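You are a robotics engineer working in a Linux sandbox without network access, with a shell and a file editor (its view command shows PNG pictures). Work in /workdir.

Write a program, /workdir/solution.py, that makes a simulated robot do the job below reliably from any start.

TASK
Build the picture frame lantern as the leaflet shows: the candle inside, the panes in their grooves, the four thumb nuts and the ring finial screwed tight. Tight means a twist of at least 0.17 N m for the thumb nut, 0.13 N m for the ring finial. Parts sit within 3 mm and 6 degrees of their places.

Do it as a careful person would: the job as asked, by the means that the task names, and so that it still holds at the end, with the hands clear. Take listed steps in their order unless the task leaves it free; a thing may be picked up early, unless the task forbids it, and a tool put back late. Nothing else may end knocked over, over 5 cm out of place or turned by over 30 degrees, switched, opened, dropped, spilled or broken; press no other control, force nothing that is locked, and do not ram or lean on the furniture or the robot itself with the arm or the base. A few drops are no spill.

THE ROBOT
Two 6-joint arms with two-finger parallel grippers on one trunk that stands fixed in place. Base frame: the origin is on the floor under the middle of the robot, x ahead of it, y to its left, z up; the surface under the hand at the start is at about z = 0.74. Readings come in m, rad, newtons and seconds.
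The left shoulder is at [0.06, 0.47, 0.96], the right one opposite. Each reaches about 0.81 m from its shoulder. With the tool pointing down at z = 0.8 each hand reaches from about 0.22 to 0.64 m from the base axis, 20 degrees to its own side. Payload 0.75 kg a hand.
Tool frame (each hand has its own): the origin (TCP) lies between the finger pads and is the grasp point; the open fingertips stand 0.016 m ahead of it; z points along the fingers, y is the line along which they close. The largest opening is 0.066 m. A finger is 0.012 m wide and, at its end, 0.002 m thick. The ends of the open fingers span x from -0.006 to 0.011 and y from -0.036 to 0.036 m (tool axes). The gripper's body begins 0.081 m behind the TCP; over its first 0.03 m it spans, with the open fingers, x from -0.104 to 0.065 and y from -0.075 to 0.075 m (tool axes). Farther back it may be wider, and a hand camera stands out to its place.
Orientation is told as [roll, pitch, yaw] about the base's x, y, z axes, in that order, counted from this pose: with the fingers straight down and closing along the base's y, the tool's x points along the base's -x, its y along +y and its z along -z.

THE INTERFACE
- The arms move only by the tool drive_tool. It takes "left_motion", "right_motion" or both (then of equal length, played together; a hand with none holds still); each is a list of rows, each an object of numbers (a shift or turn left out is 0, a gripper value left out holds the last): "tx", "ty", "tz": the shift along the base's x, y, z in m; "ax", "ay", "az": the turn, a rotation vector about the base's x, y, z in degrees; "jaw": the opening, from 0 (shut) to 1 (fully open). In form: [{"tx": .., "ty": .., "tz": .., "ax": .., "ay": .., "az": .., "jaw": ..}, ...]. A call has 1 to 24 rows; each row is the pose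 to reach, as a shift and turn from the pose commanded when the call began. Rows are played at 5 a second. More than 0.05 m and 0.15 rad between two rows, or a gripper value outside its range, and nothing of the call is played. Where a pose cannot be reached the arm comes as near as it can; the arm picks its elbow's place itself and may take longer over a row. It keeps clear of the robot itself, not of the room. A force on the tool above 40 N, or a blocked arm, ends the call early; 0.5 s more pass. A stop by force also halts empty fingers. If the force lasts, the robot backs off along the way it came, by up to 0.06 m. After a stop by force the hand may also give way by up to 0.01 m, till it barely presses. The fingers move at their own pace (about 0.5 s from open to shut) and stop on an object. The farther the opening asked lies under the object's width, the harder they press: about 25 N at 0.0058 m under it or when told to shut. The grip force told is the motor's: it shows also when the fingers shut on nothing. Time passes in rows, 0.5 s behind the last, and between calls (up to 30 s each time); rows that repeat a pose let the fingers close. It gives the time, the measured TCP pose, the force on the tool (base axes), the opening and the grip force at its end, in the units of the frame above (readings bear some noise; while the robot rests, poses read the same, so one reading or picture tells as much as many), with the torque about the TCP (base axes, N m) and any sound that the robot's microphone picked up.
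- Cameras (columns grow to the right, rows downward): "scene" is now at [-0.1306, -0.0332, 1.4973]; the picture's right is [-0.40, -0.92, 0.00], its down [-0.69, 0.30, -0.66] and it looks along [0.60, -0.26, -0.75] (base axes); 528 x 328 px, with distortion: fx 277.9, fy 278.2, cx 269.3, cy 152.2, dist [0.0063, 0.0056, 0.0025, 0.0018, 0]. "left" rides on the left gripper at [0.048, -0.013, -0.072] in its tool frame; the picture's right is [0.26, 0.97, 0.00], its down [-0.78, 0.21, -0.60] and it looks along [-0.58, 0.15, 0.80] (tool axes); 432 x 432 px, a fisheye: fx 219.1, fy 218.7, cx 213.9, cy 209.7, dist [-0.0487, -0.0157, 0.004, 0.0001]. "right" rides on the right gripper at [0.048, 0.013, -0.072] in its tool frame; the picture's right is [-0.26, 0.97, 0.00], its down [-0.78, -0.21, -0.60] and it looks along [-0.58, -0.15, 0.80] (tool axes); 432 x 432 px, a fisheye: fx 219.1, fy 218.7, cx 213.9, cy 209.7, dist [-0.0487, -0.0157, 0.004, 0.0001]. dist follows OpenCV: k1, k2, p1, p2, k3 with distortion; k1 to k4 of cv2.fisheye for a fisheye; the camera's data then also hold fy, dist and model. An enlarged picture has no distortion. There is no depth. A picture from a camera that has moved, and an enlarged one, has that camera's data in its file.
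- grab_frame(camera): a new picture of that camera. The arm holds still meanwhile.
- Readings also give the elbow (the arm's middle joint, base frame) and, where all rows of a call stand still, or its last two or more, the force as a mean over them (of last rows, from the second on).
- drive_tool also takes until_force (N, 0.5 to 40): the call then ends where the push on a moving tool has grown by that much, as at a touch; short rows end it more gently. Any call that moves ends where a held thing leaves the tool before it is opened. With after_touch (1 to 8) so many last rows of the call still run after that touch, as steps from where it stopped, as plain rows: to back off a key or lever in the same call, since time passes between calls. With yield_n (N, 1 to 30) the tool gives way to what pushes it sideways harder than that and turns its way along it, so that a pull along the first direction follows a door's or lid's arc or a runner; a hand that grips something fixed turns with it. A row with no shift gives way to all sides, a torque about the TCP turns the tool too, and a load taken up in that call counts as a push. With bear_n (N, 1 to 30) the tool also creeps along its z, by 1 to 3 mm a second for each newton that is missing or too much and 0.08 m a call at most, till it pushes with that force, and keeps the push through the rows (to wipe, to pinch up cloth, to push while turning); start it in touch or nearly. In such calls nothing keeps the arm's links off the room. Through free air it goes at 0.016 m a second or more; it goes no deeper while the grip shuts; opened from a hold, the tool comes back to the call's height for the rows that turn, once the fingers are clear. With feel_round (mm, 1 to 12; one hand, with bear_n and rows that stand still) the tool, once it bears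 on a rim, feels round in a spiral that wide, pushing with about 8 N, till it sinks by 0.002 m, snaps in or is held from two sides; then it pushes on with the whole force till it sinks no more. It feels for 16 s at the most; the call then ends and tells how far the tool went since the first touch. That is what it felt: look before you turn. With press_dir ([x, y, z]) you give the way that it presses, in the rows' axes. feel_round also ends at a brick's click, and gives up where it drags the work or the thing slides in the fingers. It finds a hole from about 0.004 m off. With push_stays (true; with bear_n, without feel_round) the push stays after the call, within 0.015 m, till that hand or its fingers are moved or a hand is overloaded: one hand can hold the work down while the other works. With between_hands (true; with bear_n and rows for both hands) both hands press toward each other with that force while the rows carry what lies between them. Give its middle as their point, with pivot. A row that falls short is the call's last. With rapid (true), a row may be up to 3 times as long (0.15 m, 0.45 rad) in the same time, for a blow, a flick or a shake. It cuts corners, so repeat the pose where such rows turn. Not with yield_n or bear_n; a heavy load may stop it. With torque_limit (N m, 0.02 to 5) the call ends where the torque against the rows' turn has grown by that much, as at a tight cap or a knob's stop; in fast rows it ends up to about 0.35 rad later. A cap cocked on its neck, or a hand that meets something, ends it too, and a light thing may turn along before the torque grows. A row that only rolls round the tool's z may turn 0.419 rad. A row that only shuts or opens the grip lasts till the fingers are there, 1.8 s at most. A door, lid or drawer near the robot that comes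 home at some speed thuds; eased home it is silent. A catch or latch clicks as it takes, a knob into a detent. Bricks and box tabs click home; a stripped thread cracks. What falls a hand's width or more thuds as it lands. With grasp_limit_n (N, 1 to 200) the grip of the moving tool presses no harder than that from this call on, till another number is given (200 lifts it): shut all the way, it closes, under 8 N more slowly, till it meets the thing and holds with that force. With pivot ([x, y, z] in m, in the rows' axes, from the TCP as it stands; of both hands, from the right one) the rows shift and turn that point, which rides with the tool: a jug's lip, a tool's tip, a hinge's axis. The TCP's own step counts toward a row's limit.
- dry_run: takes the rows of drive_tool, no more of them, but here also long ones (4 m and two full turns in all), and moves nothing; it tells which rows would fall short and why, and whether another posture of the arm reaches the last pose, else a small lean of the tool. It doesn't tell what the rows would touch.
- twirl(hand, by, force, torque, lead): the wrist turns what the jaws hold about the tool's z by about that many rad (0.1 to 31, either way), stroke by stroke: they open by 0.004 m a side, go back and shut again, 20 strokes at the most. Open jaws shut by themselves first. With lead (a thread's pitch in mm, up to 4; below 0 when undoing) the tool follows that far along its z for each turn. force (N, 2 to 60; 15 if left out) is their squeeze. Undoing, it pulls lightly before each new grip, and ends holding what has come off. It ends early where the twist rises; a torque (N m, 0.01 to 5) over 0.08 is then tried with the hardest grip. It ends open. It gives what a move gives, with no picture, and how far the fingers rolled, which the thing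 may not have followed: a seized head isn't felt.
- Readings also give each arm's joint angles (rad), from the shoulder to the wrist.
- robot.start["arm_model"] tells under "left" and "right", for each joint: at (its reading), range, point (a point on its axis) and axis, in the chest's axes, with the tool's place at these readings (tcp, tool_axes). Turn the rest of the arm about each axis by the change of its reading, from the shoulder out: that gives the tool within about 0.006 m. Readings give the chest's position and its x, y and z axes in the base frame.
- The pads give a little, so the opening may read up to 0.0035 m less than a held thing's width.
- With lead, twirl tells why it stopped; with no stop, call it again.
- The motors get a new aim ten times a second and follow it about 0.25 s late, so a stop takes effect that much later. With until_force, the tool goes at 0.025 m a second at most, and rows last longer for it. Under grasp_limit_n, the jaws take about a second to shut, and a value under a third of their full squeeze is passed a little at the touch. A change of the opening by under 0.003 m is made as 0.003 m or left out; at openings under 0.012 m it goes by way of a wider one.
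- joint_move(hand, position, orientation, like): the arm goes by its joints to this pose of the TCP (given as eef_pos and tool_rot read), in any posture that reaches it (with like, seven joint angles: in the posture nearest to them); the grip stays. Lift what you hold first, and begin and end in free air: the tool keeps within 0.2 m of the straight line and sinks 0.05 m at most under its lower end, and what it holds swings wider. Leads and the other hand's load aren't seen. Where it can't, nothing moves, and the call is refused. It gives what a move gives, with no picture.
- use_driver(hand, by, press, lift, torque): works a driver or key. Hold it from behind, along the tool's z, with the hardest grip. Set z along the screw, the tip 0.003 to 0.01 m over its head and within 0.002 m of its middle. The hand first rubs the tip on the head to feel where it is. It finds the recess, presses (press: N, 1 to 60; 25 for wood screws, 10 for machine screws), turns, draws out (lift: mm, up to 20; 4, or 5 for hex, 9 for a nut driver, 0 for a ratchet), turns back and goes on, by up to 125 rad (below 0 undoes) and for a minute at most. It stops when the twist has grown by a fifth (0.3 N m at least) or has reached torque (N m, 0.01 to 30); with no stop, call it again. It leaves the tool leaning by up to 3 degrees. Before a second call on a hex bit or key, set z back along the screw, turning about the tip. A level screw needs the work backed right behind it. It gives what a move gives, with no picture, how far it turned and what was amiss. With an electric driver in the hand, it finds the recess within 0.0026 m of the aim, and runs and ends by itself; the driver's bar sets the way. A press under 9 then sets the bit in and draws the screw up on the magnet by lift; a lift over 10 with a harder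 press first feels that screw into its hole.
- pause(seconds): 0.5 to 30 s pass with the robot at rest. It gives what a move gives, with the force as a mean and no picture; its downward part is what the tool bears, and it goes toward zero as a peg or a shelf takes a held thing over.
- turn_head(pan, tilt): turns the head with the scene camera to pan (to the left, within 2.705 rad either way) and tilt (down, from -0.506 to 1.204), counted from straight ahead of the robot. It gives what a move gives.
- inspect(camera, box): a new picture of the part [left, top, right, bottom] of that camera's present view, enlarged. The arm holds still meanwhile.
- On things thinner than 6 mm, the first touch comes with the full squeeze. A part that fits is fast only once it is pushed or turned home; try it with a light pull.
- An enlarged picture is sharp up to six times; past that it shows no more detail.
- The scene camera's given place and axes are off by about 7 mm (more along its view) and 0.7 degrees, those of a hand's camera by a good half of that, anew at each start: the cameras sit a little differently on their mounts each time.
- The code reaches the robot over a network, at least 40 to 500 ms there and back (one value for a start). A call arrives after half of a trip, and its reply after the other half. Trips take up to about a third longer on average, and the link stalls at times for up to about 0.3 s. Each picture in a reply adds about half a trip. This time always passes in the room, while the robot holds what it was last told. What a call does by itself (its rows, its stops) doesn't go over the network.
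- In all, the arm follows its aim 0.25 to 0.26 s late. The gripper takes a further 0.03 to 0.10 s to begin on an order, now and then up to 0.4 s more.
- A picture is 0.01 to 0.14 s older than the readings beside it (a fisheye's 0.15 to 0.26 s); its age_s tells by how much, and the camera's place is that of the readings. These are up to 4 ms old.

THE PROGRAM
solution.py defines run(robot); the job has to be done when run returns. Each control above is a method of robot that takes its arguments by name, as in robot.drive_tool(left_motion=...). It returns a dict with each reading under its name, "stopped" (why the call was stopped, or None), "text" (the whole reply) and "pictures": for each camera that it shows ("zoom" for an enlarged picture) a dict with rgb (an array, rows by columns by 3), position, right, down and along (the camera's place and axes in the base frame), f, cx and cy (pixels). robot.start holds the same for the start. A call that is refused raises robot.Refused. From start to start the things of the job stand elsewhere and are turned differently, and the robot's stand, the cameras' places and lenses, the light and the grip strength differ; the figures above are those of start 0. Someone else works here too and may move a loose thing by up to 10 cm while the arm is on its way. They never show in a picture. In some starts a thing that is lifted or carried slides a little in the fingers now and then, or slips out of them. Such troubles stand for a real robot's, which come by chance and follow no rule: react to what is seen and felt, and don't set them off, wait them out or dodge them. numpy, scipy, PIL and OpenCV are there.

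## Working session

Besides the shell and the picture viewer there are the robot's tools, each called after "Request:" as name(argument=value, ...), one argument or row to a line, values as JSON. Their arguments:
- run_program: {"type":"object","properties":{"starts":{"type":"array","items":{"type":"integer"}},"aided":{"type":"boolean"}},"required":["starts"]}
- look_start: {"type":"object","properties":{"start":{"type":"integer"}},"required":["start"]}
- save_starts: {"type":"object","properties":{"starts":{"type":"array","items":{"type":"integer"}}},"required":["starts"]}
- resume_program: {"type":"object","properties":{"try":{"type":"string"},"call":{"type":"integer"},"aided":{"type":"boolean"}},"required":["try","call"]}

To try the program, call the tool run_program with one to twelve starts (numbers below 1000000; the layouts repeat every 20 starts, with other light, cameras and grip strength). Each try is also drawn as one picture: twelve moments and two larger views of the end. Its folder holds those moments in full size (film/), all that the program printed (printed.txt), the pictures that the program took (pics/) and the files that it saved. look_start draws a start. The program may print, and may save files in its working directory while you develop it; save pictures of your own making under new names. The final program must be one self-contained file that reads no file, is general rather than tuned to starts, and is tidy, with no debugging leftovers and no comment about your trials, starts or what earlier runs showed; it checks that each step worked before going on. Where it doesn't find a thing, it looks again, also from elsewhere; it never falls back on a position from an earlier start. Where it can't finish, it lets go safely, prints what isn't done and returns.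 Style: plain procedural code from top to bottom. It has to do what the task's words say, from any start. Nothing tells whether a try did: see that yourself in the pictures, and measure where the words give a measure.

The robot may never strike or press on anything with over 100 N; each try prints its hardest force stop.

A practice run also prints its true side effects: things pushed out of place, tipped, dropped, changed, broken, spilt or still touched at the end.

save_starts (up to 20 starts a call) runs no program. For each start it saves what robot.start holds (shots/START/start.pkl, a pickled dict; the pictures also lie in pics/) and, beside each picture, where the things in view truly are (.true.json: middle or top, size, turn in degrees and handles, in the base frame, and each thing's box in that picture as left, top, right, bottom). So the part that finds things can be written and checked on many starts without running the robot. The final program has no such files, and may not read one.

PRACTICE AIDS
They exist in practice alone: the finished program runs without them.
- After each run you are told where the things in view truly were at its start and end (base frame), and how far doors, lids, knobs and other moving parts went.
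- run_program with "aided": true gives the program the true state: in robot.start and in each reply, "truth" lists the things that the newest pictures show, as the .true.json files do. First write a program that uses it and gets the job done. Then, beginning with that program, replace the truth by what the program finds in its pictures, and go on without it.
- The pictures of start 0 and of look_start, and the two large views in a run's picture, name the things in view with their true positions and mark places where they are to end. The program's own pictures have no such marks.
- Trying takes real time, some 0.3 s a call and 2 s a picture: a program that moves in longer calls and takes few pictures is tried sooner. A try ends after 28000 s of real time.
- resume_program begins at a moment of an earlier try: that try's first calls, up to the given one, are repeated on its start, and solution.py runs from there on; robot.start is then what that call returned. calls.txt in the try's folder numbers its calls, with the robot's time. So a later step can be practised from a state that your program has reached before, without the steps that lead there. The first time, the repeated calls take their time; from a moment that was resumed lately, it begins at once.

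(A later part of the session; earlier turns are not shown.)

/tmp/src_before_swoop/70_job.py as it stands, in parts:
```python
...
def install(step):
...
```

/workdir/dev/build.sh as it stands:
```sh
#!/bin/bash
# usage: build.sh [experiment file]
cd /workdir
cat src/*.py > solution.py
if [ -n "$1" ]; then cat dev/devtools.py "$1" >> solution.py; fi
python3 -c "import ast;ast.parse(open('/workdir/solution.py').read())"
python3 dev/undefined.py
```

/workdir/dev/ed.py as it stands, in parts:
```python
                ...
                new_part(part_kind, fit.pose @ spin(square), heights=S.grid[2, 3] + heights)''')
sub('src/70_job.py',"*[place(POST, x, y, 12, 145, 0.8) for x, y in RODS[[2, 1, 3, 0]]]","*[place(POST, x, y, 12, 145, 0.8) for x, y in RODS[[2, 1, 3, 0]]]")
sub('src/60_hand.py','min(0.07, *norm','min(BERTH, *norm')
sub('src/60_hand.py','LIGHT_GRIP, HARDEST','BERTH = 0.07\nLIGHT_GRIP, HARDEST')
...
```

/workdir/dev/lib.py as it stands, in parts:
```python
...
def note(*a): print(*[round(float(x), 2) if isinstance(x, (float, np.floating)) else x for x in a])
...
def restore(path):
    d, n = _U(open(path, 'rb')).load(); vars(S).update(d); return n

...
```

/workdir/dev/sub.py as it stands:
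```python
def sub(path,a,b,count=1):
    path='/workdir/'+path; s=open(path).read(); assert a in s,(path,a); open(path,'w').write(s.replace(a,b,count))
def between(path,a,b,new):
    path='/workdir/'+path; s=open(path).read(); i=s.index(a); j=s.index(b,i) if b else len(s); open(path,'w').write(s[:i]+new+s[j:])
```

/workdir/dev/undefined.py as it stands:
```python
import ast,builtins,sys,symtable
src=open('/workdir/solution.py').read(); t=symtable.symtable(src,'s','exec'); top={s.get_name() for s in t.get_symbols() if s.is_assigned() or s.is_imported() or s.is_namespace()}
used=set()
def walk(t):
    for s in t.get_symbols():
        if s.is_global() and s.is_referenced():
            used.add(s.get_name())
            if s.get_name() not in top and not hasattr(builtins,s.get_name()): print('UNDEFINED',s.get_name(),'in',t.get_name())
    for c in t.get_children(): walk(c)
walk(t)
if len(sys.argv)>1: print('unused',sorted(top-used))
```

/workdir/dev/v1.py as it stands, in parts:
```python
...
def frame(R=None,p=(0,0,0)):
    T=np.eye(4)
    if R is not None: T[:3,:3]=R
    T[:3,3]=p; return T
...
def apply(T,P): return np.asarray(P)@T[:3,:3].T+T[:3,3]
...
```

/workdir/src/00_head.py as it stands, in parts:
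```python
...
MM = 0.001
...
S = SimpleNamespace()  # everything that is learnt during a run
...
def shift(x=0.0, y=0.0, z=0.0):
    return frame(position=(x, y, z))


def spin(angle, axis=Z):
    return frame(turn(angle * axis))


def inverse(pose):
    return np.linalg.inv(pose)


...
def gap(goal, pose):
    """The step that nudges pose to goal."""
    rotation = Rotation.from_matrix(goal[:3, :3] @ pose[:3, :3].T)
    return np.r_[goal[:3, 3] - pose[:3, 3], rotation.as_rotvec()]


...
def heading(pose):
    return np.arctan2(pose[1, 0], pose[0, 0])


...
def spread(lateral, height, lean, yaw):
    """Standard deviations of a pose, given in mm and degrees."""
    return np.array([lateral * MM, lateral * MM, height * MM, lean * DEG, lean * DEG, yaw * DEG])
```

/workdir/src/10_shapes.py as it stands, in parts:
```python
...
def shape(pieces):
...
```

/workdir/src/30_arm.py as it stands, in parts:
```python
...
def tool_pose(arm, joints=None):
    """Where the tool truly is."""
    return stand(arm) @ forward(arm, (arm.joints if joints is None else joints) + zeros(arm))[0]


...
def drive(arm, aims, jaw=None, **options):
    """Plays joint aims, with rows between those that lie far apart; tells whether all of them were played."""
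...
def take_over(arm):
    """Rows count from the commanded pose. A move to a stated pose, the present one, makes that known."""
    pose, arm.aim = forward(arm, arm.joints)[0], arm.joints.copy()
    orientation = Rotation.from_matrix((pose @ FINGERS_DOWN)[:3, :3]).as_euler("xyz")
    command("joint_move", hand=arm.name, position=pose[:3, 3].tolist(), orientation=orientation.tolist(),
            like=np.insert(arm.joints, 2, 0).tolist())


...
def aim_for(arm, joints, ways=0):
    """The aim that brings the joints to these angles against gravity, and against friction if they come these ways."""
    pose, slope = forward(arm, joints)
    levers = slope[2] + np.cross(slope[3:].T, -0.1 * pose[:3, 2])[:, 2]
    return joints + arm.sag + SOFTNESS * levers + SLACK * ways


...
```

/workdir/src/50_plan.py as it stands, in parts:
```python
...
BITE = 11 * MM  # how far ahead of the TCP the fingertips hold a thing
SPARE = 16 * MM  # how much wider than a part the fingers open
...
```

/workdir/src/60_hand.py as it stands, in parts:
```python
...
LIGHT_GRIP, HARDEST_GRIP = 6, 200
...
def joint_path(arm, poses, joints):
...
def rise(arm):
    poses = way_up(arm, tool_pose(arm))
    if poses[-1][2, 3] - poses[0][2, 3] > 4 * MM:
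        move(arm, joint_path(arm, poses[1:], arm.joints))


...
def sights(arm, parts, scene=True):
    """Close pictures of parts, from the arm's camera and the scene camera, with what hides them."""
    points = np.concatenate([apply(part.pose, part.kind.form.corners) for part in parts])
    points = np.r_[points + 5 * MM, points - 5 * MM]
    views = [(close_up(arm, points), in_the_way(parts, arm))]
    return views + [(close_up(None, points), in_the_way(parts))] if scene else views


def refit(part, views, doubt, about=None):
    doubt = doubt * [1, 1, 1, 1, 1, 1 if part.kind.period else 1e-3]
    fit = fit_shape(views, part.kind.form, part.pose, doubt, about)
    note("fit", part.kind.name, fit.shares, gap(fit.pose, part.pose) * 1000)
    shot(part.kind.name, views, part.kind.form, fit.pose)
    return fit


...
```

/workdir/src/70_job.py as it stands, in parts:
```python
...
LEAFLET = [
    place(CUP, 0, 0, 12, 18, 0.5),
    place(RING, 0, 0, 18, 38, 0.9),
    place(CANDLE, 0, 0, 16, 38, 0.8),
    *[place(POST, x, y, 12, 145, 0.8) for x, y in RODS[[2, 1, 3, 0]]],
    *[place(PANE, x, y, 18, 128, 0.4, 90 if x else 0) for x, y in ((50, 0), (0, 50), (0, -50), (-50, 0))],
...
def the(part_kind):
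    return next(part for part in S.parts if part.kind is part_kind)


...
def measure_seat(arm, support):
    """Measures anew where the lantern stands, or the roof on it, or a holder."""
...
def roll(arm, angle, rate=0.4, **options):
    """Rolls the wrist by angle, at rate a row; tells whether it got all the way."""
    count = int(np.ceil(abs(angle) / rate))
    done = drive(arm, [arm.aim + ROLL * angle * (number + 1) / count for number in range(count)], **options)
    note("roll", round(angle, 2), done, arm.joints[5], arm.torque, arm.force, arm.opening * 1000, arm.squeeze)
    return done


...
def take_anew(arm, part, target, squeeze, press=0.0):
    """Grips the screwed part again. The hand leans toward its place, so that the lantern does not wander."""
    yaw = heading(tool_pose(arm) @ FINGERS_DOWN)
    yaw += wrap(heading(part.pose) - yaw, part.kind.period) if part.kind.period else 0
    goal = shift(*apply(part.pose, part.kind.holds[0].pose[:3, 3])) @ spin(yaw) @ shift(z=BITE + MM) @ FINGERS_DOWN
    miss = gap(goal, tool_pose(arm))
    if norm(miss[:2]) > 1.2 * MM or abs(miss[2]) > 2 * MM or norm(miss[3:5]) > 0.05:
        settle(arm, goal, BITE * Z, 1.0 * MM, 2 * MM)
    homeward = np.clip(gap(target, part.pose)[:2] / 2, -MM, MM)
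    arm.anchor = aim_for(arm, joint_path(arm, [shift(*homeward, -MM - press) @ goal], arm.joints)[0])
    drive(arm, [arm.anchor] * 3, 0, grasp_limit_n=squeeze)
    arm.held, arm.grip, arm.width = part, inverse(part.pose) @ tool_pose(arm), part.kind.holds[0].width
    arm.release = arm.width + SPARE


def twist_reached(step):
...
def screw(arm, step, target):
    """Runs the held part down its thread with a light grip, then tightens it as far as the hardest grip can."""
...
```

```bash
cd /workdir; ls runs/041_start61 | grep "07[4-7]"; cat dev/h0.py; grep -n "LIGHT\|grasp_limit" src_old_0031/*.py src_old_0500/*.py | head -20; cat > dev/e1.py <<'EOF'


def run(robot):
    restore('/workdir/runs/041_start61/cp_0769_screw.pkl'); S.robot = robot
    for step in LEAFLET: step.support, step.twists = the(step.on), [0, 0]
    arm, step = S.builder, LEAFLET[14]
    target = step.support.pose @ step.pose
    part = arm.held
    refit(part, sights(arm, [part]), spread(1.5, 1, 1, 1))
    note('grip', inverse(arm.grip)[:3, 3] * 1000, gap(part.pose, target) * 1000)
    arm.anchor = aim_for(arm, joint_path(arm, [shift(z=-3 * MM) @ tool_pose(arm)], arm.joints)[0])
    drive(arm, [arm.anchor] * 3, 0, grasp_limit_n=LIGHT_GRIP)
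    try:
        for i in range(10):
            note('at', gap(part.pose, target) * 1000, arm.opening * 1000, arm.squeeze, arm.force)
            refit(part, sights(arm, [part], False), spread(2.5, 1, 1, 1))
            roll(arm, 0.4)
    except Trouble as e: note('TROUBLE', e)
EOF
bash dev/build.sh dev/e1.py
```

```text
cp_0744_step14.pkl
cp_0769_screw.pkl
class Done(BaseException): pass
def hunt(part):
    view = S.overview
    fit = search(view, part.kind, [shift(z=h) for h in np.unique([0, part.kind.raised])], known())
    note('search', part.kind.name, fit and fit.share, fit and fit.pose[:3, 3] * 1000)
    centre = apply(part.pose, part.kind.form.middle); centre[2] = S.grid[2, 3] + 0.03
    views = [(view, [])] + look_round(centre)
    keep = [({k: (v.astype(np.uint8) if k == 'rgb' else v) for k, v in {**vars(one), 'rgb': one.rgb.clip(0, 255)}.items() if k in ('rgb', 'pose', 'told', 'focal', 'centre', 'fisheye')}, [(pose, margin) for _, pose, margin in others]) for one, others in views]
    pickle.dump((keep, [i for i, p in enumerate(S.parts) if p is part][0]), open(f'hunt_{_N[0]:04d}.pkl', 'wb')); checkpoint('hunt')
    if fit is None or fit.share < 0.5: raise Done()
    part.pose, part.lost, part.heights = upright(fit.pose), False, [fit.pose[2, 3]]
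_run = run
def run(robot):
    try: _run(robot)
    except Done: pass
src_old_0031/70_job.py:5:LIGHT_GRIP, HARDEST_GRIP = 6, 200
src_old_0031/70_job.py:186:    drive(arm, [arm.anchor] * 3, 0, grasp_limit_n=squeeze)
src_old_0031/70_job.py:207:    drive(arm, [arm.anchor] * 3, 0, grasp_limit_n=LIGHT_GRIP)
src_old_0031/70_job.py:220:            take_anew(arm, part, target, LIGHT_GRIP)
src_old_0500/60_hand.py:7:LIGHT_GRIP, HARDEST_GRIP = 6, 200
src_old_0500/60_hand.py:207:    set_jaw(arm, 0, grasp_limit_n=HARDEST_GRIP)
src_old_0500/60_hand.py:224:    set_jaw(arm, 0, grasp_limit_n=LIGHT_GRIP if way.scoop else HARDEST_GRIP)
src_old_0500/70_job.py:90:    set_jaw(arm, 0, grasp_limit_n=HARDEST_GRIP)
src_old_0500/70_job.py:185:    drive(arm, [arm.anchor] * 3, 0, grasp_limit_n=squeeze)
src_old_0500/70_job.py:213:    drive(arm, [arm.anchor] * 3, 0, grasp_limit_n=LIGHT_GRIP)
src_old_0500/70_job.py:229:            take_anew(arm, part, target, LIGHT_GRIP, 2 * MM * stalled)
src_old_0500/80_run.py:137:        take_anew(arm, part, target, LIGHT_GRIP)
```

Request:
resume_program(
  try="041_start61",
  call=769,
)

```text
start 61: the program ran to its end; ended at 1163 s after 13 calls; force stops 0; side effects: ln nut2 is still touched; picture: runs/042_start61/film.png
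truly, at the start (base frame, m): candle cup middle [0.353, 0.108, 0.759], turned -90.0 degrees; beaded ring middle [0.383, 0.008, 0.761], turned -90.0 degrees; unlit candle middle [0.353, 0.188, 0.776], turned -90.0 degrees; grooved post middle [0.368, -0.297, 0.804], turned -90.0 degrees; framed pane middle [0.488, -0.316, 0.8], turned 0.0 degrees; grooved post middle [0.368, -0.357, 0.804], turned -90.0 degrees; framed pane middle [0.488, -0.371, 0.8], turned 0.0 degrees; grooved post middle [0.368, -0.417, 0.804], turned -90.0 degrees; framed pane middle [0.488, -0.426, 0.8], turned 0.0 degrees; grooved post middle [0.368, -0.477, 0.804], turned -90.0 degrees; framed pane middle [0.488, -0.481, 0.8], turned 0.0 degrees; lantern crown plate middle [0.478, 0.158, 0.762], turned -90.0 degrees; lantern roof middle [0.498, 0.008, 0.781], turned -90.0 degrees; round hood middle [0.288, 0.008, 0.752], turned -90.0 degrees; thumb nut middle [0.283, -0.297, 0.754], turned -90.0 degrees; thumb nut middle [0.283, -0.357, 0.754], turned -90.0 degrees
truly, at the end (base frame, m): candle cup middle [0.433, -0.159, 0.771], turned -105.0 degrees; beaded ring middle [0.434, -0.158, 0.769], turned -116.0 degrees; unlit candle middle [0.433, -0.159, 0.792], turned -104.0 degrees; grooved post middle [0.493, -0.123, 0.816], turned -105.0 degrees; framed pane middle [0.481, -0.172, 0.818], turned 76.0 degrees; grooved post middle [0.469, -0.22, 0.816], turned -103.0 degrees; framed pane middle [0.445, -0.111, 0.818], turned -14.0 degrees; grooved post middle [0.396, -0.1, 0.816], turned -104.0 degrees; framed pane middle [0.421, -0.209, 0.818], turned -13.0 degrees; grooved post middle [0.372, -0.197, 0.816], turned -104.0 degrees; framed pane middle [0.384, -0.148, 0.818], turned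 -104.0 degrees; lantern crown plate middle [0.432, -0.159, 0.878], turned -104.0 degrees; lantern roof middle [0.498, 0.008, 0.781], turned -90.0 degrees; round hood middle [0.288, 0.008, 0.752], turned -90.0 degrees; thumb nut middle [0.493, -0.123, 0.89], turned 85.0 degrees; thumb nut middle [0.469, -0.22, 0.89], turned 78.0 degrees
```

```bash
cd /workdir; sed 's/  */ /g' runs/042_start61/log.txt | cut -c1-200; ls runs/042_start61/shots; python3 -c "
import cv2,glob,numpy as np
fs=sorted(glob.glob('runs/042_start61/shots/*'))
ims=[cv2.imread(f) for f in fs]
im=np.concatenate(ims,1); w=1600; im=np.pad(im,((0,0),(0,-im.shape[1]%w),(0,0)))
cv2.imwrite('/tmp/a.png',np.concatenate(np.split(im,im.shape[1]//w,1)))"
```

```text
[771 0s] fit thumb nut [0.53 0.69] [-1.36 -0.31 1.16 5.8 -3.63 0. ]
[771 0s] grip [-1.64 0.06 18.04] [ 0.73 0.39 5.75 1.57 -3.1 -2762.52]
[772 1156s] at [ 1.07 0.36 5.2 3.56 -2.62 -2762.61] 21.2 6.0 [-1.8 -3.4 -1. ]
[773 1156s] fit thumb nut [0.77] [-1.47 -0.37 1.1 0.97 7.64 0. ]
[774 1157s] roll 0.4 True -2.22 [ 0.04 -0.07 0.07] [-1.1 -1.5 0. ] 21.2 6.5
[774 1157s] at [ 2.03 0.05 5.09 -3.11 0.6 3133.2 ] 21.2 6.5 [-1.1 -1.5 0. ]
[775 1157s] fit thumb nut [0.69] [-2.26 0.12 1.04 -1.2 8.5 -0. ]
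[776 1158s] roll 0.4 True -1.81 [-0.12 0.06 0.05] [ 0.1 -1.4 3.9] 20.5 5.0
[776 1158s] at [ 3.25 -0.08 4.98 -3.65 -1.9 2726.34] 20.5 5.0 [ 0.1 -1.4 3.9]
[777 1158s] fit thumb nut [0.78] [-3.28 1.77 0.88 -0.2 5.71 -0. ]
[778 1160s] roll 0.4 True -1.41 [-0.05 0.06 0.08] [ 0.5 -1.3 1.6] 19.4 3.9
[778 1160s] at [ 4.2 0.38 4.94 -6.09 -5.17 2324.27] 19.4 3.9 [ 0.5 -1.3 1.6]
[779 1160s] fit thumb nut [0.82] [-3.87 5.1 0.9 2.73 4.8 -0. ]
[780 1161s] roll 0.4 True -1.01 [0.02 0.04 0.04] [-2.8 -1.9 2.3] 18.5 4.7
[780 1161s] at [ 2.72 2.01 4.91 2.14 -6.32 1923.04] 18.5 4.7 [-2.8 -1.9 2.3]
[781 1161s] fit thumb nut [0.25] [-2.64 2.09 0. 0.29 -0.52 0. ]
[782 1163s] REPLY drive_tool ["right joints allow a turn about the tool's z of: [3.665, -2.443]", 'stopped in row 1 (right hand): the held thing left the tool; the commanded pose is now the measured o
[782 1163s] TROUBLE the thumb nut is not in the hand
0771_thumb_nut.jpg
0773_thumb_nut.jpg
0775_thumb_nut.jpg
0777_thumb_nut.jpg
0779_thumb_nut.jpg
0781_thumb_nut.jpg
```

View /tmp/a.png

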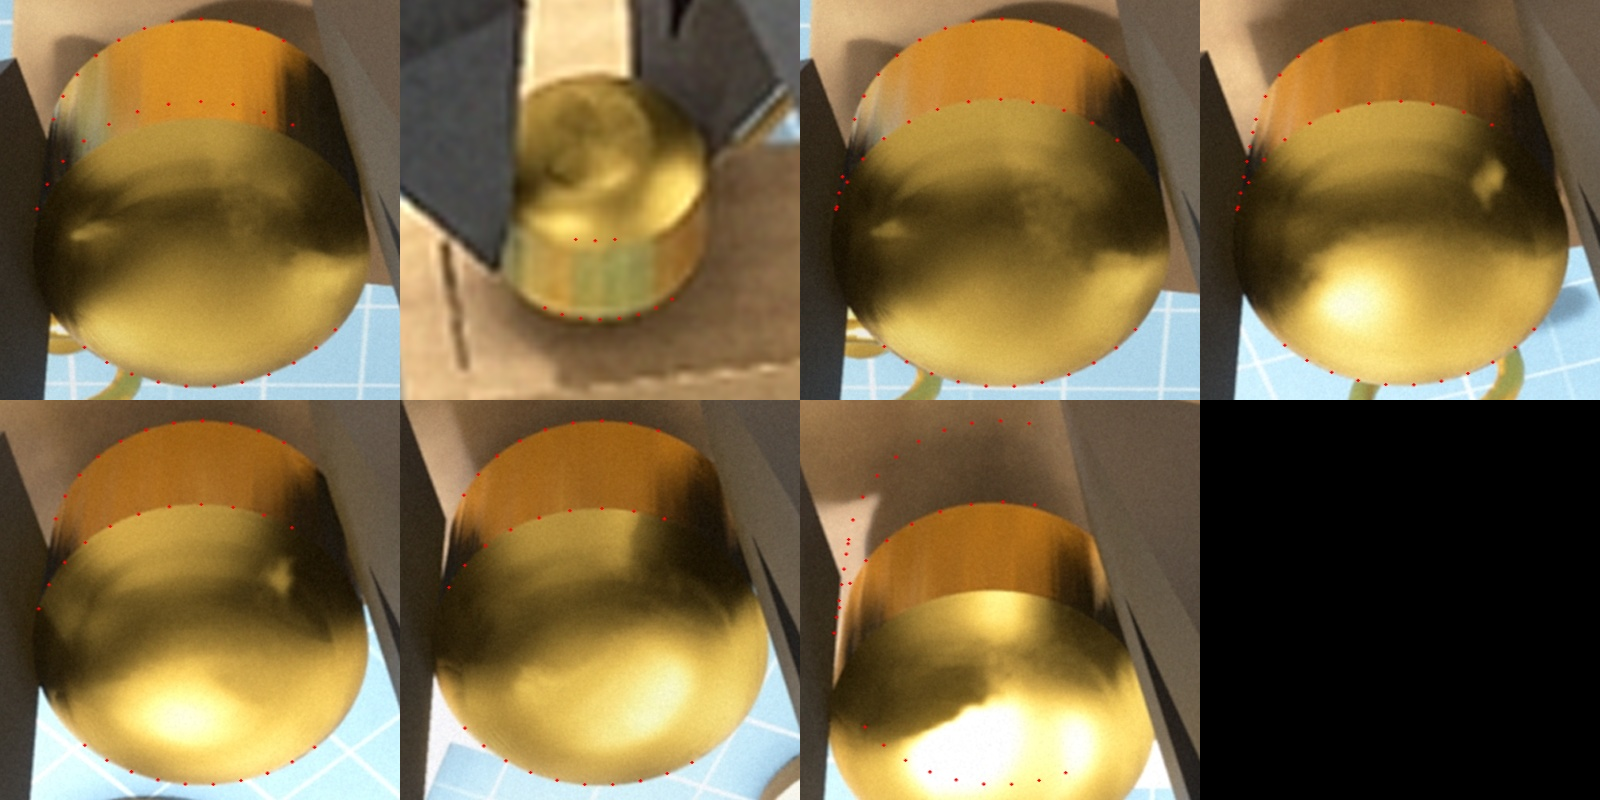

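```bash
cd /workdir/dev; python3 - <<'EOF'
from sub import *
sub('src/60_hand.py','LIGHT_GRIP, HARDEST_GRIP = 6, 200','LIGHT_GRIP, FIRM_GRIP, HARDEST_GRIP = 6, 15, 200')
sub('src/70_job.py','drive(arm, [arm.anchor] * 3, 0, grasp_limit_n=LIGHT_GRIP)','drive(arm, [arm.anchor] * 3, 0, grasp_limit_n=FIRM_GRIP)')
sub('src/70_job.py','take_anew(arm, part, target, LIGHT_GRIP, 2 * MM * stalled)','take_anew(arm, part, target, FIRM_GRIP, 2 * MM * stalled)')
sub('src/70_job.py','''    note("roll", round(angle, 2), done, arm.joints[5], arm.torque, arm.force, arm.opening * 1000, arm.squeeze)''','''    note("roll", round(angle, 2), done, arm.joints[5], arm.torque, arm.force, arm.opening * 1000, arm.squeeze, apply(tool_pose(arm), BITE * Z) * 1000)''')
sub('src/70_job.py','''    arm.release = arm.width + SPARE
''','''    arm.release = arm.width + SPARE
    note("anew", homeward * 1000, gap(tool_pose(arm), goal)[:3] * 1000, inverse(arm.grip)[:3, 3] * 1000, arm.opening * 1000, apply(tool_pose(arm), BITE * Z) * 1000)
''')
EOF
cat > e1.py <<'EOF'


def ortho(p):
    l, _, r = np.linalg.svd(p[:3, :3]); return frame(l @ r, p[:3, 3])
def run(robot):
    restore('/workdir/runs/041_start61/cp_0769_screw.pkl'); S.robot = robot
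    for p in S.parts: p.pose = ortho(p.pose)
    for step in LEAFLET: step.support, step.twists = the(step.on), [0, 0]
    arm, step = S.builder, LEAFLET[14]
    target = step.support.pose @ step.pose
    part = arm.held
    try:
        screw(arm, step, target)
        rise(arm)
        measure_seat(arm, step.support)
        seat = step.support.pose @ step.pose
        part.pose = seat @ spin(heading(inverse(seat) @ part.pose))
        take_over(arm); part.built = True; rise(arm)
        install(LEAFLET[15])
    except Trouble as e: note('TROUBLE', e)
EOF
cd ..; bash dev/build.sh dev/e1.py
```

```text
(no output)
```

Request:
resume_program(
  try="041_start61",
  call=769,
)

```text
start 61: the program ran to its end; ended at 1409 s after 168 calls; force stops 0; side effects: none; picture: runs/043_start61/film.png
truly, at the start (base frame, m): candle cup middle [0.353, 0.108, 0.759], turned -90.0 degrees; beaded ring middle [0.383, 0.008, 0.761], turned -90.0 degrees; unlit candle middle [0.353, 0.188, 0.776], turned -90.0 degrees; grooved post middle [0.368, -0.297, 0.804], turned -90.0 degrees; framed pane middle [0.488, -0.316, 0.8], turned 0.0 degrees; grooved post middle [0.368, -0.357, 0.804], turned -90.0 degrees; framed pane middle [0.488, -0.371, 0.8], turned 0.0 degrees; grooved post middle [0.368, -0.417, 0.804], turned -90.0 degrees; framed pane middle [0.488, -0.426, 0.8], turned 0.0 degrees; grooved post middle [0.368, -0.477, 0.804], turned -90.0 degrees; framed pane middle [0.488, -0.481, 0.8], turned 0.0 degrees; lantern crown plate middle [0.478, 0.158, 0.762], turned -90.0 degrees; lantern roof middle [0.498, 0.008, 0.781], turned -90.0 degrees; round hood middle [0.288, 0.008, 0.752], turned -90.0 degrees; thumb nut middle [0.283,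 -0.297, 0.754], turned -90.0 degrees; thumb nut middle [0.283, -0.357, 0.754], turned -90.0 degrees
truly, at the end (base frame, m): candle cup middle [0.428, -0.169, 0.771], turned -97.0 degrees; beaded ring middle [0.429, -0.168, 0.769], turned -108.0 degrees; unlit candle middle [0.428, -0.169, 0.792], turned -97.0 degrees; grooved post middle [0.482, -0.125, 0.816], turned -97.0 degrees; framed pane middle [0.476, -0.175, 0.818], turned 84.0 degrees; grooved post middle [0.471, -0.224, 0.816], turned -95.0 degrees; framed pane middle [0.433, -0.119, 0.818], turned -6.0 degrees; grooved post middle [0.382, -0.114, 0.816], turned -97.0 degrees; framed pane middle [0.422, -0.219, 0.818], turned -6.0 degrees; grooved post middle [0.372, -0.214, 0.816], turned -96.0 degrees; framed pane middle [0.377, -0.164, 0.818], turned -96.0 degrees; lantern crown plate middle [0.427, -0.169, 0.878], turned -96.0 degrees; lantern roof middle [0.498, 0.008, 0.781], turned -90.0 degrees; round hood middle [0.288, 0.008, 0.752], turned -90.0 degrees; thumb nut middle [0.482, -0.125, 0.89], turned 92.0 degrees; thumb nut middle [0.472, -0.224, 0.89], turned 86.0 degrees
```

```bash
cd /workdir; sed 's/  */ /g' runs/043_start61/log.txt | grep -v "look\|settle\|carry" | cut -c1-150
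```

```text
[771 1159s] roll 5.5 True 2.88 [ 0.11 -0.12 0.08] [-1. 0.5 -1.2] 20.9 15.8 [ 398.59 -116.42 886.28]
[773 1164s] roll -5.49 True -2.6 [ 0.01 -0.01 -0.03] [-0.7 -0.4 -0.4] 35.8 0.0 [ 400.47 -119.6 886.32]
[774 1164s] fit thumb nut [0.78] [-0.73 -0.54 0.7 0.02 0.98 -0. ]
[774 1164s] HEIGHT [ -1.3 4.16 5.59 0.78 -1.01 -1955.49]
[779 1172s] anew [ 0.65 -1. ] [ 0.56 0.11 -0.07] [-0.62 -0.01 19.43] 21.1 [ 397.77 -118.21 888.35]
[780 1176s] roll 5.49 True 2.89 [0. 0.07 0.04] [-0.5 -1.3 -0.9] 21.1 15.0 [ 396.84 -118.98 888.13]
[782 1180s] roll -5.5 True -2.6 [-0.03 0.07 -0.02] [-0.1 -0.3 -0.6] 36.2 0.1 [ 397.32 -118.34 888.49]
[783 1180s] fit thumb nut [0.77] [ 1.24 1.37 -0.54 0.1 0.55 0. ]
[783 1180s] HEIGHT [ -0.72 4.34 4.83 1. -0.56 -1157.04]
[784 1182s] anew [ 0.36 -1. ] [-0.37 -0.14 0.91] [ 0.38 -0.01 20.41] 21.2 [ 397.4 -118.29 888.57]
[785 1185s] roll 5.5 True 2.9 [-0.03 0.03 0. ] [-1.6 -1.7 0.1] 21.1 15.2 [ 396.82 -118.61 887.98]
[787 1190s] roll -5.5 True -2.59 [ 0.04 0. -0.06] [-1. -1.1 -1. ] 36.2 0.1 [ 397.7 -117.8 888.3]
[788 1190s] fit thumb nut [0.77] [-0.09 -0.96 -0.22 -0.6 0.37 0. ]
[788 1190s] HEIGHT [ -1.6 3.26 4.01 1.08 -0.13 -370.34]
[791 1194s] anew [ 0.8 -1. ] [ 1.35 1.03 -1.94] [-1.64 0.67 17.56] 20.9 [ 398.27 -118.2 884.91]
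[792 1198s] roll 5.49 True 2.88 [0.02 0.01 0.11] [ 0.1 -1.7 -1.8] 20.9 14.3 [ 395.01 -118.47 884.46]
[794 1202s] roll -5.49 True -2.6 [ 0.01 -0.09 0. ] [-0.6 -1.3 0. ] 35.8 0.1 [ 395.02 -120.03 883.98]
[795 1202s] fit thumb nut [0.77] [-1.49 -0.63 -0.47 -1.05 1.55 -0. ]
[795 1202s] HEIGHT [ -5.16 1.61 3.11 1.04 0.31 449.2 ]
[798 1207s] anew [ 1. -0.81] [-0.93 0.36 -0.71] [ 0.79 0.65 18.79] 21.1 [ 392.39 -120.5 885.23]
[799 1211s] roll 5.5 True 2.89 [-0.03 -0.13 0.07] [-1.7 -1.3 0.5] 21.1 14.5 [ 393. -120.79 884.64]
[801 1215s] roll -5.5 True -2.6 [-0.01 0. -0.04] [-0.2 -0.6 -0.5] 36.0 0.0 [ 392.98 -120.61 884.98]
[802 1215s] fit thumb nut [0.76] [-0.37 0.59 -0.21 -0.33 0.85 0. ]
[802 1215s] HEIGHT [ -4.89 2.67 2.31 0.89 0.73 1243.95]
[803 1217s] anew [ 1. -1.] [-0.93 -0.1 0.2 ] [ 0.92 0.15 19.7 ] 21.1 [ 392.67 -119.94 885.34]
[804 1220s] roll 5.5 True 2.89 [-0.04 0.03 0.04] [-0.8 -0.7 -0.8] 21.1 15.1 [ 393.25 -120.38 884.53]
[806 1225s] roll -5.49 True -2.6 [-0.04 0.03 -0.03] [ 0.5 0.3 -0.3] 36.2 0.0 [ 393.76 -119.68 885.18]
[807 1225s] fit thumb nut [0.74] [-0.58 -0.1 -0.28 -0.65 1.02 0. ]
[807 1225s] HEIGHT [ -5.24 2.75 1.22 0.6 1.14 2036.56]
[808 1226s] anew [ 1. -1.] [0.67 0.25 1.03] [-0.78 0.11 20.53] 20.9 [ 393.95 -119.47 885.08]
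[809 1227s] roll 0.5 True -2.1 [-0.01 -0.04 0.07] [-1.4 -2.3 -0.5] 20.9 25.3 [ 393.96 -119.78 885.02]
[810 1229s] roll 0.5 True -1.6 [ 0.08 -0.05 0.06] [-2.4 -2. 1.4] 20.9 25.2 [ 394.01 -119.89 884.93]
[811 1230s] roll 0.5 True -1.1 [ 0. -0.11 0.07] [-0.7 -0.4 2.1] 20.9 24.8 [ 393.93 -119.96 884.83]
[812 1232s] roll 0.5 True -0.6 [ 0.01 -0.13 0.06] [-3.5 -1.5 0.6] 20.9 24.9 [ 393.45 -120.15 884.85]
[813 1233s] roll 0.5 True -0.1 [ 0.01 -0.02 0.06] [-3.1 -1. 2.8] 20.9 25.1 [ 393.42 -119.9 884.72]
[814 1234s] roll 0.5 True 0.4 [ 0.03 -0.06 0.05] [-1.4 -1.1 0. ] 20.9 24.7 [ 393.43 -119.74 884.59]
[815 1236s] roll 0.5 True 0.9 [-0.07 0.01 0.1 ] [0.6 0.3 0.3] 20.9 24.7 [ 393.21 -119.41 884.37]
[816 1237s] roll 0.5 True 1.4 [-0.12 0.03 0.08] [-0.9 0.2 0.7] 20.9 25.3 [ 393.18 -119.31 884.41]
[817 1238s] roll 0.5 True 1.89 [-0.05 0.12 0.09] [-0.2 0.2 0.2] 20.9 25.6 [ 393.16 -118.94 884.29]
[818 1240s] roll 0.5 True 2.4 [-0.02 0.07 0.13] [1.4 2.9 0.1] 20.9 24.3 [ 393.69 -117.06 884.64]
[819 1241s] roll 0.08 True 2.48 [-0.01 0.1 0.21] [ 2.3 4. -0.5] 20.5 25.5 [ 393.77 -116.26 884.66]
[820 1242s] roll 0.08 True 2.56 [0.1 0.08 0.22] [2.4 3.5 0.1] 20.5 25.2 [ 394.11 -115.65 884.53]
[821 1242s] roll 0.08 True 2.64 [ 0.1 -0.06 0.15] [1.1 1.7 0.3] 20.0 25.2 [ 393.78 -115.54 884.88]
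[821 1242s] TWIST 0.03 [0.07 0.1 0.12 0.18 0.19] 2 [0.06 0.1 0.18 0.19 0.12]
[823 1247s] roll -5.24 True -2.59 [ 0.03 -0.02 0.01] [-1.5 -2.5 -0.7] 36.0 0.1 [ 392.25 -118.16 884.31]
[824 1247s] fit thumb nut [0.71] [-1.37 -3.78 -0.96 -0.68 0.86 0. ]
[824 1247s] HEIGHT [ -6.06 2.53 0.05 -0.06 1.66 3080.16]
[827 1252s] anew [0. 0.] [-0.27 0.01 -1.4 ] [ 0.26 0.08 18.1 ] 20.5 [ 392.16 -119.97 881.48]
[828 1253s] roll 0.08 True -2.53 [0.08 0.02 0.2 ] [-0.6 -2.2 1.1] 20.7 25.2 [ 392.46 -119.91 881.59]
[829 1254s] roll 0.08 True -2.45 [0.07 0.01 0.28] [ 1.1 0. -0.3] 20.5 25.5 [ 393.38 -119.94 881.69]
[830 1254s] roll 0.08 True -2.38 [ 0.1 -0.14 0.23] [-0.1 -1.6 -1.9] 20.9 24.9 [ 393.23 -120.18 881.82]
[831 1255s] roll 0.08 True -2.29 [ 0.11 -0.05 0.14] [ 0.1 -1.4 -2.3] 20.3 24.9 [ 393.18 -121.03 881.9 ]
[831 1255s] TWIST 0.03 [0.17 0.18 0.19 0.2 0.25] 4 [0.12 0.17 0.25 0.2 0.11]
[833 1257s] roll -0.32 True -2.6 [-0.03 0.06 -0.01] [ 0.3 0.6 -0.5] 36.4 0.0 [ 393.24 -119.4 883.39]
[834 1257s] fit thumb nut [0.77] [-3.67 0.36 0.03 -0.42 0.75 0. ]
[834 1257s] HEIGHT [ -8.71 1.71 0.51 0.18 1.51 2769.72]
[837 1259s] seat [0.51 0.61] [-7.88 2.67 0.01 -0.03 -0.05 13.95]
[839 1262s] PLAN thumb nut right 0.04 [0. 0. 7.5] [ 0.38 -0.22 0.87] yaw 0.0 -5.48 lean 0.09 0.06 tilt 0.09 0.06 open 38.0
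[845 1275s] fit thumb nut [0.75 0.68] [ 0.4 0.22 0.02 -1.04 -3.41 -0. ]
[849 1283s] closed thumb nut 20.7 25.8
[851 1283s] fit thumb nut [0.8] [-0.21 0.55 -0.04 -1.06 -2.15 0. ]
[851 1283s] grip [-0.38 -0.01 -0.36 0.71 -3.92 2.69]
[857 1295s] in hand thumb nut [0.7 0.76] 55 [-0.02 -0.05 0.1 -0.63 2.59 -0.13]
[859 1295s] seat [0.57 0.64] [-0.06 0.44 0.02 -0.17 0. 4.33]
[862 1302s] dip [-0.38 -0.66 -3.24 6.49 0.63 4.79] [ 0.3 -0.5 7.4]
[864 1307s] roll 5.51 True 2.88 [-0.07 0.02 0.06] [ 0.4 0.8 -0.9] 20.9 15.9 [ 380.55 -220.51 886.85]
[866 1311s] roll -5.49 True -2.59 [0.01 0.02 0. ] [-1.8 -0.7 -0.1] 35.8 0.0 [ 380.74 -220.43 887.29]
[867 1311s] fit thumb nut [0.8] [ 0.2 0.57 -0.17 -0.38 0.47 -0. ]
[867 1311s] HEIGHT [ 0.21 -0.46 5.17 1.15 0.64 800.3 ]
[868 1313s] anew [-0.1 0.23] [-0.12 -0.33 1.3 ] [ 0.06 -0.26 20.8 ] 21.1 [ 380.57 -220.53 889.44]
[869 1316s] roll 5.5 True 2.9 [-0.02 -0.06 0.07] [-0.2 -0.8 -0.5] 21.1 14.0 [ 380.49 -220.41 889.08]
[871 1321s] roll -5.5 True -2.6 [-0.02 0. -0.11] [ 1.2 1.5 -0.5] 35.8 0.1 [ 381.34 -219.7 889.81]
[872 1321s] fit thumb nut [0.74] [ 0.03 -0.27 -0.58 -0.27 0.64 -0. ]
[872 1321s] HEIGHT [ -0.03 -0.69 4.24 0.89 1.12 1587.34]
[874 1324s] anew [0.02 0.34] [-0.08 0.09 0.65] [-0.09 0.12 20.15] 21.1 [ 380.4 -220.35 887.86]
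[875 1327s] roll 5.49 True 2.88 [ 0. -0.08 0.06] [-0.8 0.5 0. ] 21.1 14.0 [ 379.63 -220.02 887.46]
[877 1332s] roll -5.49 True -2.6 [-0.05 -0.04 -0.01] [-1.9 -0.8 -0.6] 36.0 0.0 [ 379.95 -219.78 888.42]
[878 1332s] fit thumb nut [0.78] [-0.4 0.3 -0.43 -0.11 0.86 -0. ]
[878 1332s] HEIGHT [ -1.12 -0.08 3.42 0.43 1.6 2396.59]
[880 1335s] anew [0.56 0.04] [-0.72 -0.16 -0.26] [ 0.76 -0.12 19.24] 21.1 [ 378.58 -220.05 886.13]
[881 1338s] roll 5.5 True 2.88 [0.01 0.08 0.02] [-2.6 -2.4 0.4] 20.9 14.1 [ 377.62 -220.56 885.59]
[883 1343s] roll -5.48 True -2.59 [-0.02 -0.07 0. ] [ 2. 1.2 -0.8] 35.8 0.1 [ 379.6 -219.27 886.8 ]
[884 1343s] fit thumb nut [0.77] [-0.62 -0.6 -0.46 -1. 1.17 -0. ]
[884 1343s] HEIGHT [ -3.11 -0.75 2.42 0.27 -1.96 -3080.38]
[888 1350s] anew [1. 0.37] [-0.36 -0.39 0.01] [ 0.41 -0.36 19.51] 21.1 [ 376.96 -220.92 885.4 ]
[889 1353s] roll 5.49 True 2.89 [-0.1 -0.02 0.06] [-1.4 -0.8 -0.3] 21.1 15.0 [ 377.32 -221.1 884.72]
[891 1358s] roll -5.49 True -2.6 [ 0. -0.01 -0.03] [-0.5 -1.2 -0.7] 36.2 0.0 [ 377.42 -220.37 885.04]
[892 1358s] fit thumb nut [0.76] [-0.12 0.16 -0.17 -0.59 1. -0. ]
[892 1358s] HEIGHT [ -3.26 -0.64 1.57 0.83 -1.38 -2273.61]
[893 1359s] anew [1. 0.32] [0.71 0.17 0.4 ] [-0.85 0.09 19.9 ] 21.1 [ 377.95 -220.22 884.93]
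[894 1362s] roll 5.5 True 2.89 [-0.02 0.01 0.04] [ 0.9 0.6 -0.1] 21.1 14.7 [ 377.71 -220.14 884.44]
[896 1367s] roll -5.5 True -2.59 [-0.02 0.08 -0.04] [-0.5 -0.9 -0.1] 36.2 0.1 [ 377.04 -220.75 884.57]
[897 1367s] fit thumb nut [0.77] [ 0.72 0.24 -0.27 -0.67 0.48 -0. ]
[897 1367s] HEIGHT [ -2.37 -0.86 0.8 1.14 -0.84 -1482.13]
[898 1368s] anew [1. 0.43] [-0.58 0.26 0.73] [ 0.44 0.34 20.23] 20.9 [ 377.54 -220.36 884.49]
[899 1370s] roll 0.5 True -2.1 [-0.07 -0.07 0.07] [-1.7 -0.6 0. ] 20.9 25.3 [ 377.59 -220.37 884.5 ]
[900 1371s] roll 0.5 True -1.6 [-0.11 0.02 0.06] [-0.5 -1. -0.4] 20.9 25.3 [ 377.49 -220.3 884.47]
[901 1372s] roll 0.5 True -1.1 [-0.07 -0.02 0.07] [-0.5 -1.2 0.7] 20.9 25.3 [ 377.55 -220.22 884.26]
[902 1374s] roll 0.5 True -0.6 [-0.05 -0.05 0.05] [ 0.4 -0.8 1. ] 20.9 25.3 [ 377.68 -220.22 884.15]
[903 1375s] roll 0.5 True -0.1 [-0.14 -0.01 0.05] [-0.7 -1.1 -0.2] 20.9 24.6 [ 377.73 -220.25 884.19]
[904 1377s] roll 0.5 True 0.4 [-0.05 0.01 0.08] [-2. -1.2 -0.2] 20.9 25.2 [ 377.83 -220.16 884.18]
[905 1378s] roll 0.5 True 0.9 [-0.1 -0.05 0.09] [-1.6 -1.2 0.3] 20.9 24.7 [ 377.73 -220.31 884.12]
[906 1380s] roll 0.5 True 1.4 [-0.11 0.07 0.03] [ 0.7 -0.3 0.5] 20.9 25.0 [ 377.73 -220.39 884.02]
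[907 1381s] roll 0.5 True 1.89 [-0.04 -0.03 0.08] [-0.7 -0.4 -1.1] 20.9 25.2 [ 377.76 -220.34 883.99]
[908 1382s] roll 0.5 True 2.39 [-0.01 -0.02 0.23] [-1.3 -1. 0. ] 21.1 24.7 [ 377.6 -220.5 884.06]
[909 1383s] roll 0.08 True 2.48 [-0.02 0.11 0.2 ] [-0.4 -0.5 -0.4] 21.1 25.0 [ 377.79 -220.17 883.93]
[910 1384s] roll 0.08 True 2.56 [-0.07 0.01 0.19] [-1.3 -0.5 -0.5] 21.1 24.4 [ 377.76 -220.13 884.06]
[911 1385s] roll 0.08 True 2.63 [-0.06 0.03 0.16] [ 0.5 -0.7 -0.8] 21.1 25.3 [ 377.73 -219.91 884.06]
[912 1385s] roll 0.08 True 2.71 [0.03 0. 0.2 ] [ 0.7 -0.5 0.5] 20.9 24.7 [ 377.95 -219.71 884.16]
[912 1385s] TWIST 0.03 [0.13 0.16 0.17 0.17 0.2 ] 4 [0.2 0.17 0.16 0.13 0.17]
[914 1390s] roll -5.32 True -2.6 [ 0. -0.04 -0.01] [-0.4 -0.2 0.5] 35.8 0.1 [ 378.44 -219.68 884.22]
[915 1390s] fit thumb nut [0.73] [-1.08 -1.1 -0.28 -0.54 0.96 -0. ]
[915 1390s] HEIGHT [ -3. -0.79 0.19 1.28 -0.19 -505.87]
[917 1393s] anew [0. 0.] [-0.94 0.04 -0.06] [ 0.9 0.12 19.44] 20.9 [ 376.5 -220.55 883.1 ]
[918 1394s] roll 0.08 True -2.53 [-0.02 -0.07 0.14] [0.1 0. 0.7] 20.9 24.6 [ 376.78 -220.47 883.16]
[919 1395s] roll 0.08 True -2.45 [-0.01 -0.05 0.21] [-0.8 -1. -0.3] 20.9 24.5 [ 376.16 -220.34 883.15]
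[920 1395s] roll 0.08 True -2.37 [-0.01 0.06 0.18] [ 0.2 -0.1 0. ] 20.9 24.6 [ 376.97 -220.42 883.2 ]
[921 1396s] roll 0.08 True -2.29 [-0.02 -0.01 0.21] [ 0.4 1.1 -0.7] 21.1 25.1 [ 376.88 -220.2 883.25]
[921 1396s] TWIST 0.03 [0.17 0.17 0.18 0.18 0.2 ] 4 [0.17 0.11 0.18 0.15 0.18]
[923 1398s] roll -0.31 True -2.59 [ 0.02 0.01 -0.04] [0.9 0.6 0.1] 36.0 0.1 [ 377.33 -219.24 882.97]
[924 1398s] fit thumb nut [0.77] [-0.32 -0.06 -0.35 -0.52 1.03 -0. ]
[924 1398s] HEIGHT [ -2.96 -0.75 -0. 1.26 -0.38 -805.5 ]
[926 1401s] anew [0. 0.] [-0.03 0.22 -1.5 ] [-0.02 0.22 18. ] 20.7 [ 377.45 -220.31 881.46]
[927 1402s] roll 0.08 True -2.53 [ 0.01 -0.09 0.15] [ 0.6 0. -0.7] 20.5 24.8 [ 377.63 -220.48 881.44]
[928 1403s] roll 0.08 True -2.44 [ 0.01 -0.01 0.17] [0.9 0.6 0.4] 20.5 24.4 [ 377.18 -220.53 881.44]
[929 1404s] roll 0.08 True -2.36 [0.01 0.07 0.19] [ 1.3 0.8 -0.2] 20.7 24.5 [ 378.02 -220.65 881.37]
[930 1404s] roll 0.08 True -2.29 [-0.05 -0.08 0.26] [ 1.8 1.9 -4. ] 20.5 24.9 [ 378.06 -220.62 881.5 ]
[930 1404s] TWIST 0.03 [0.17 0.18 0.18 0.2 0.23] 4 [0.18 0.12 0.14 0.16 0.23]
[932 1406s] roll -0.32 True -2.59 [ 0.04 -0.01 -0.03] [-0.5 -0.1 -1.2] 35.6 0.1 [ 376.83 -221.38 881.58]
[933 1406s] fit thumb nut [0.77] [-2.17 -0.32 -0.2 -1.01 1.63 0. ]
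[933 1406s] HEIGHT [ -4.57 -1.39 -0.17 1.22 -0.59 -1113.27]
[936 1408s] seat [0.61 0.66] [ -3.63 -1.11 0. -0.15 -0.01 -13.63]
```

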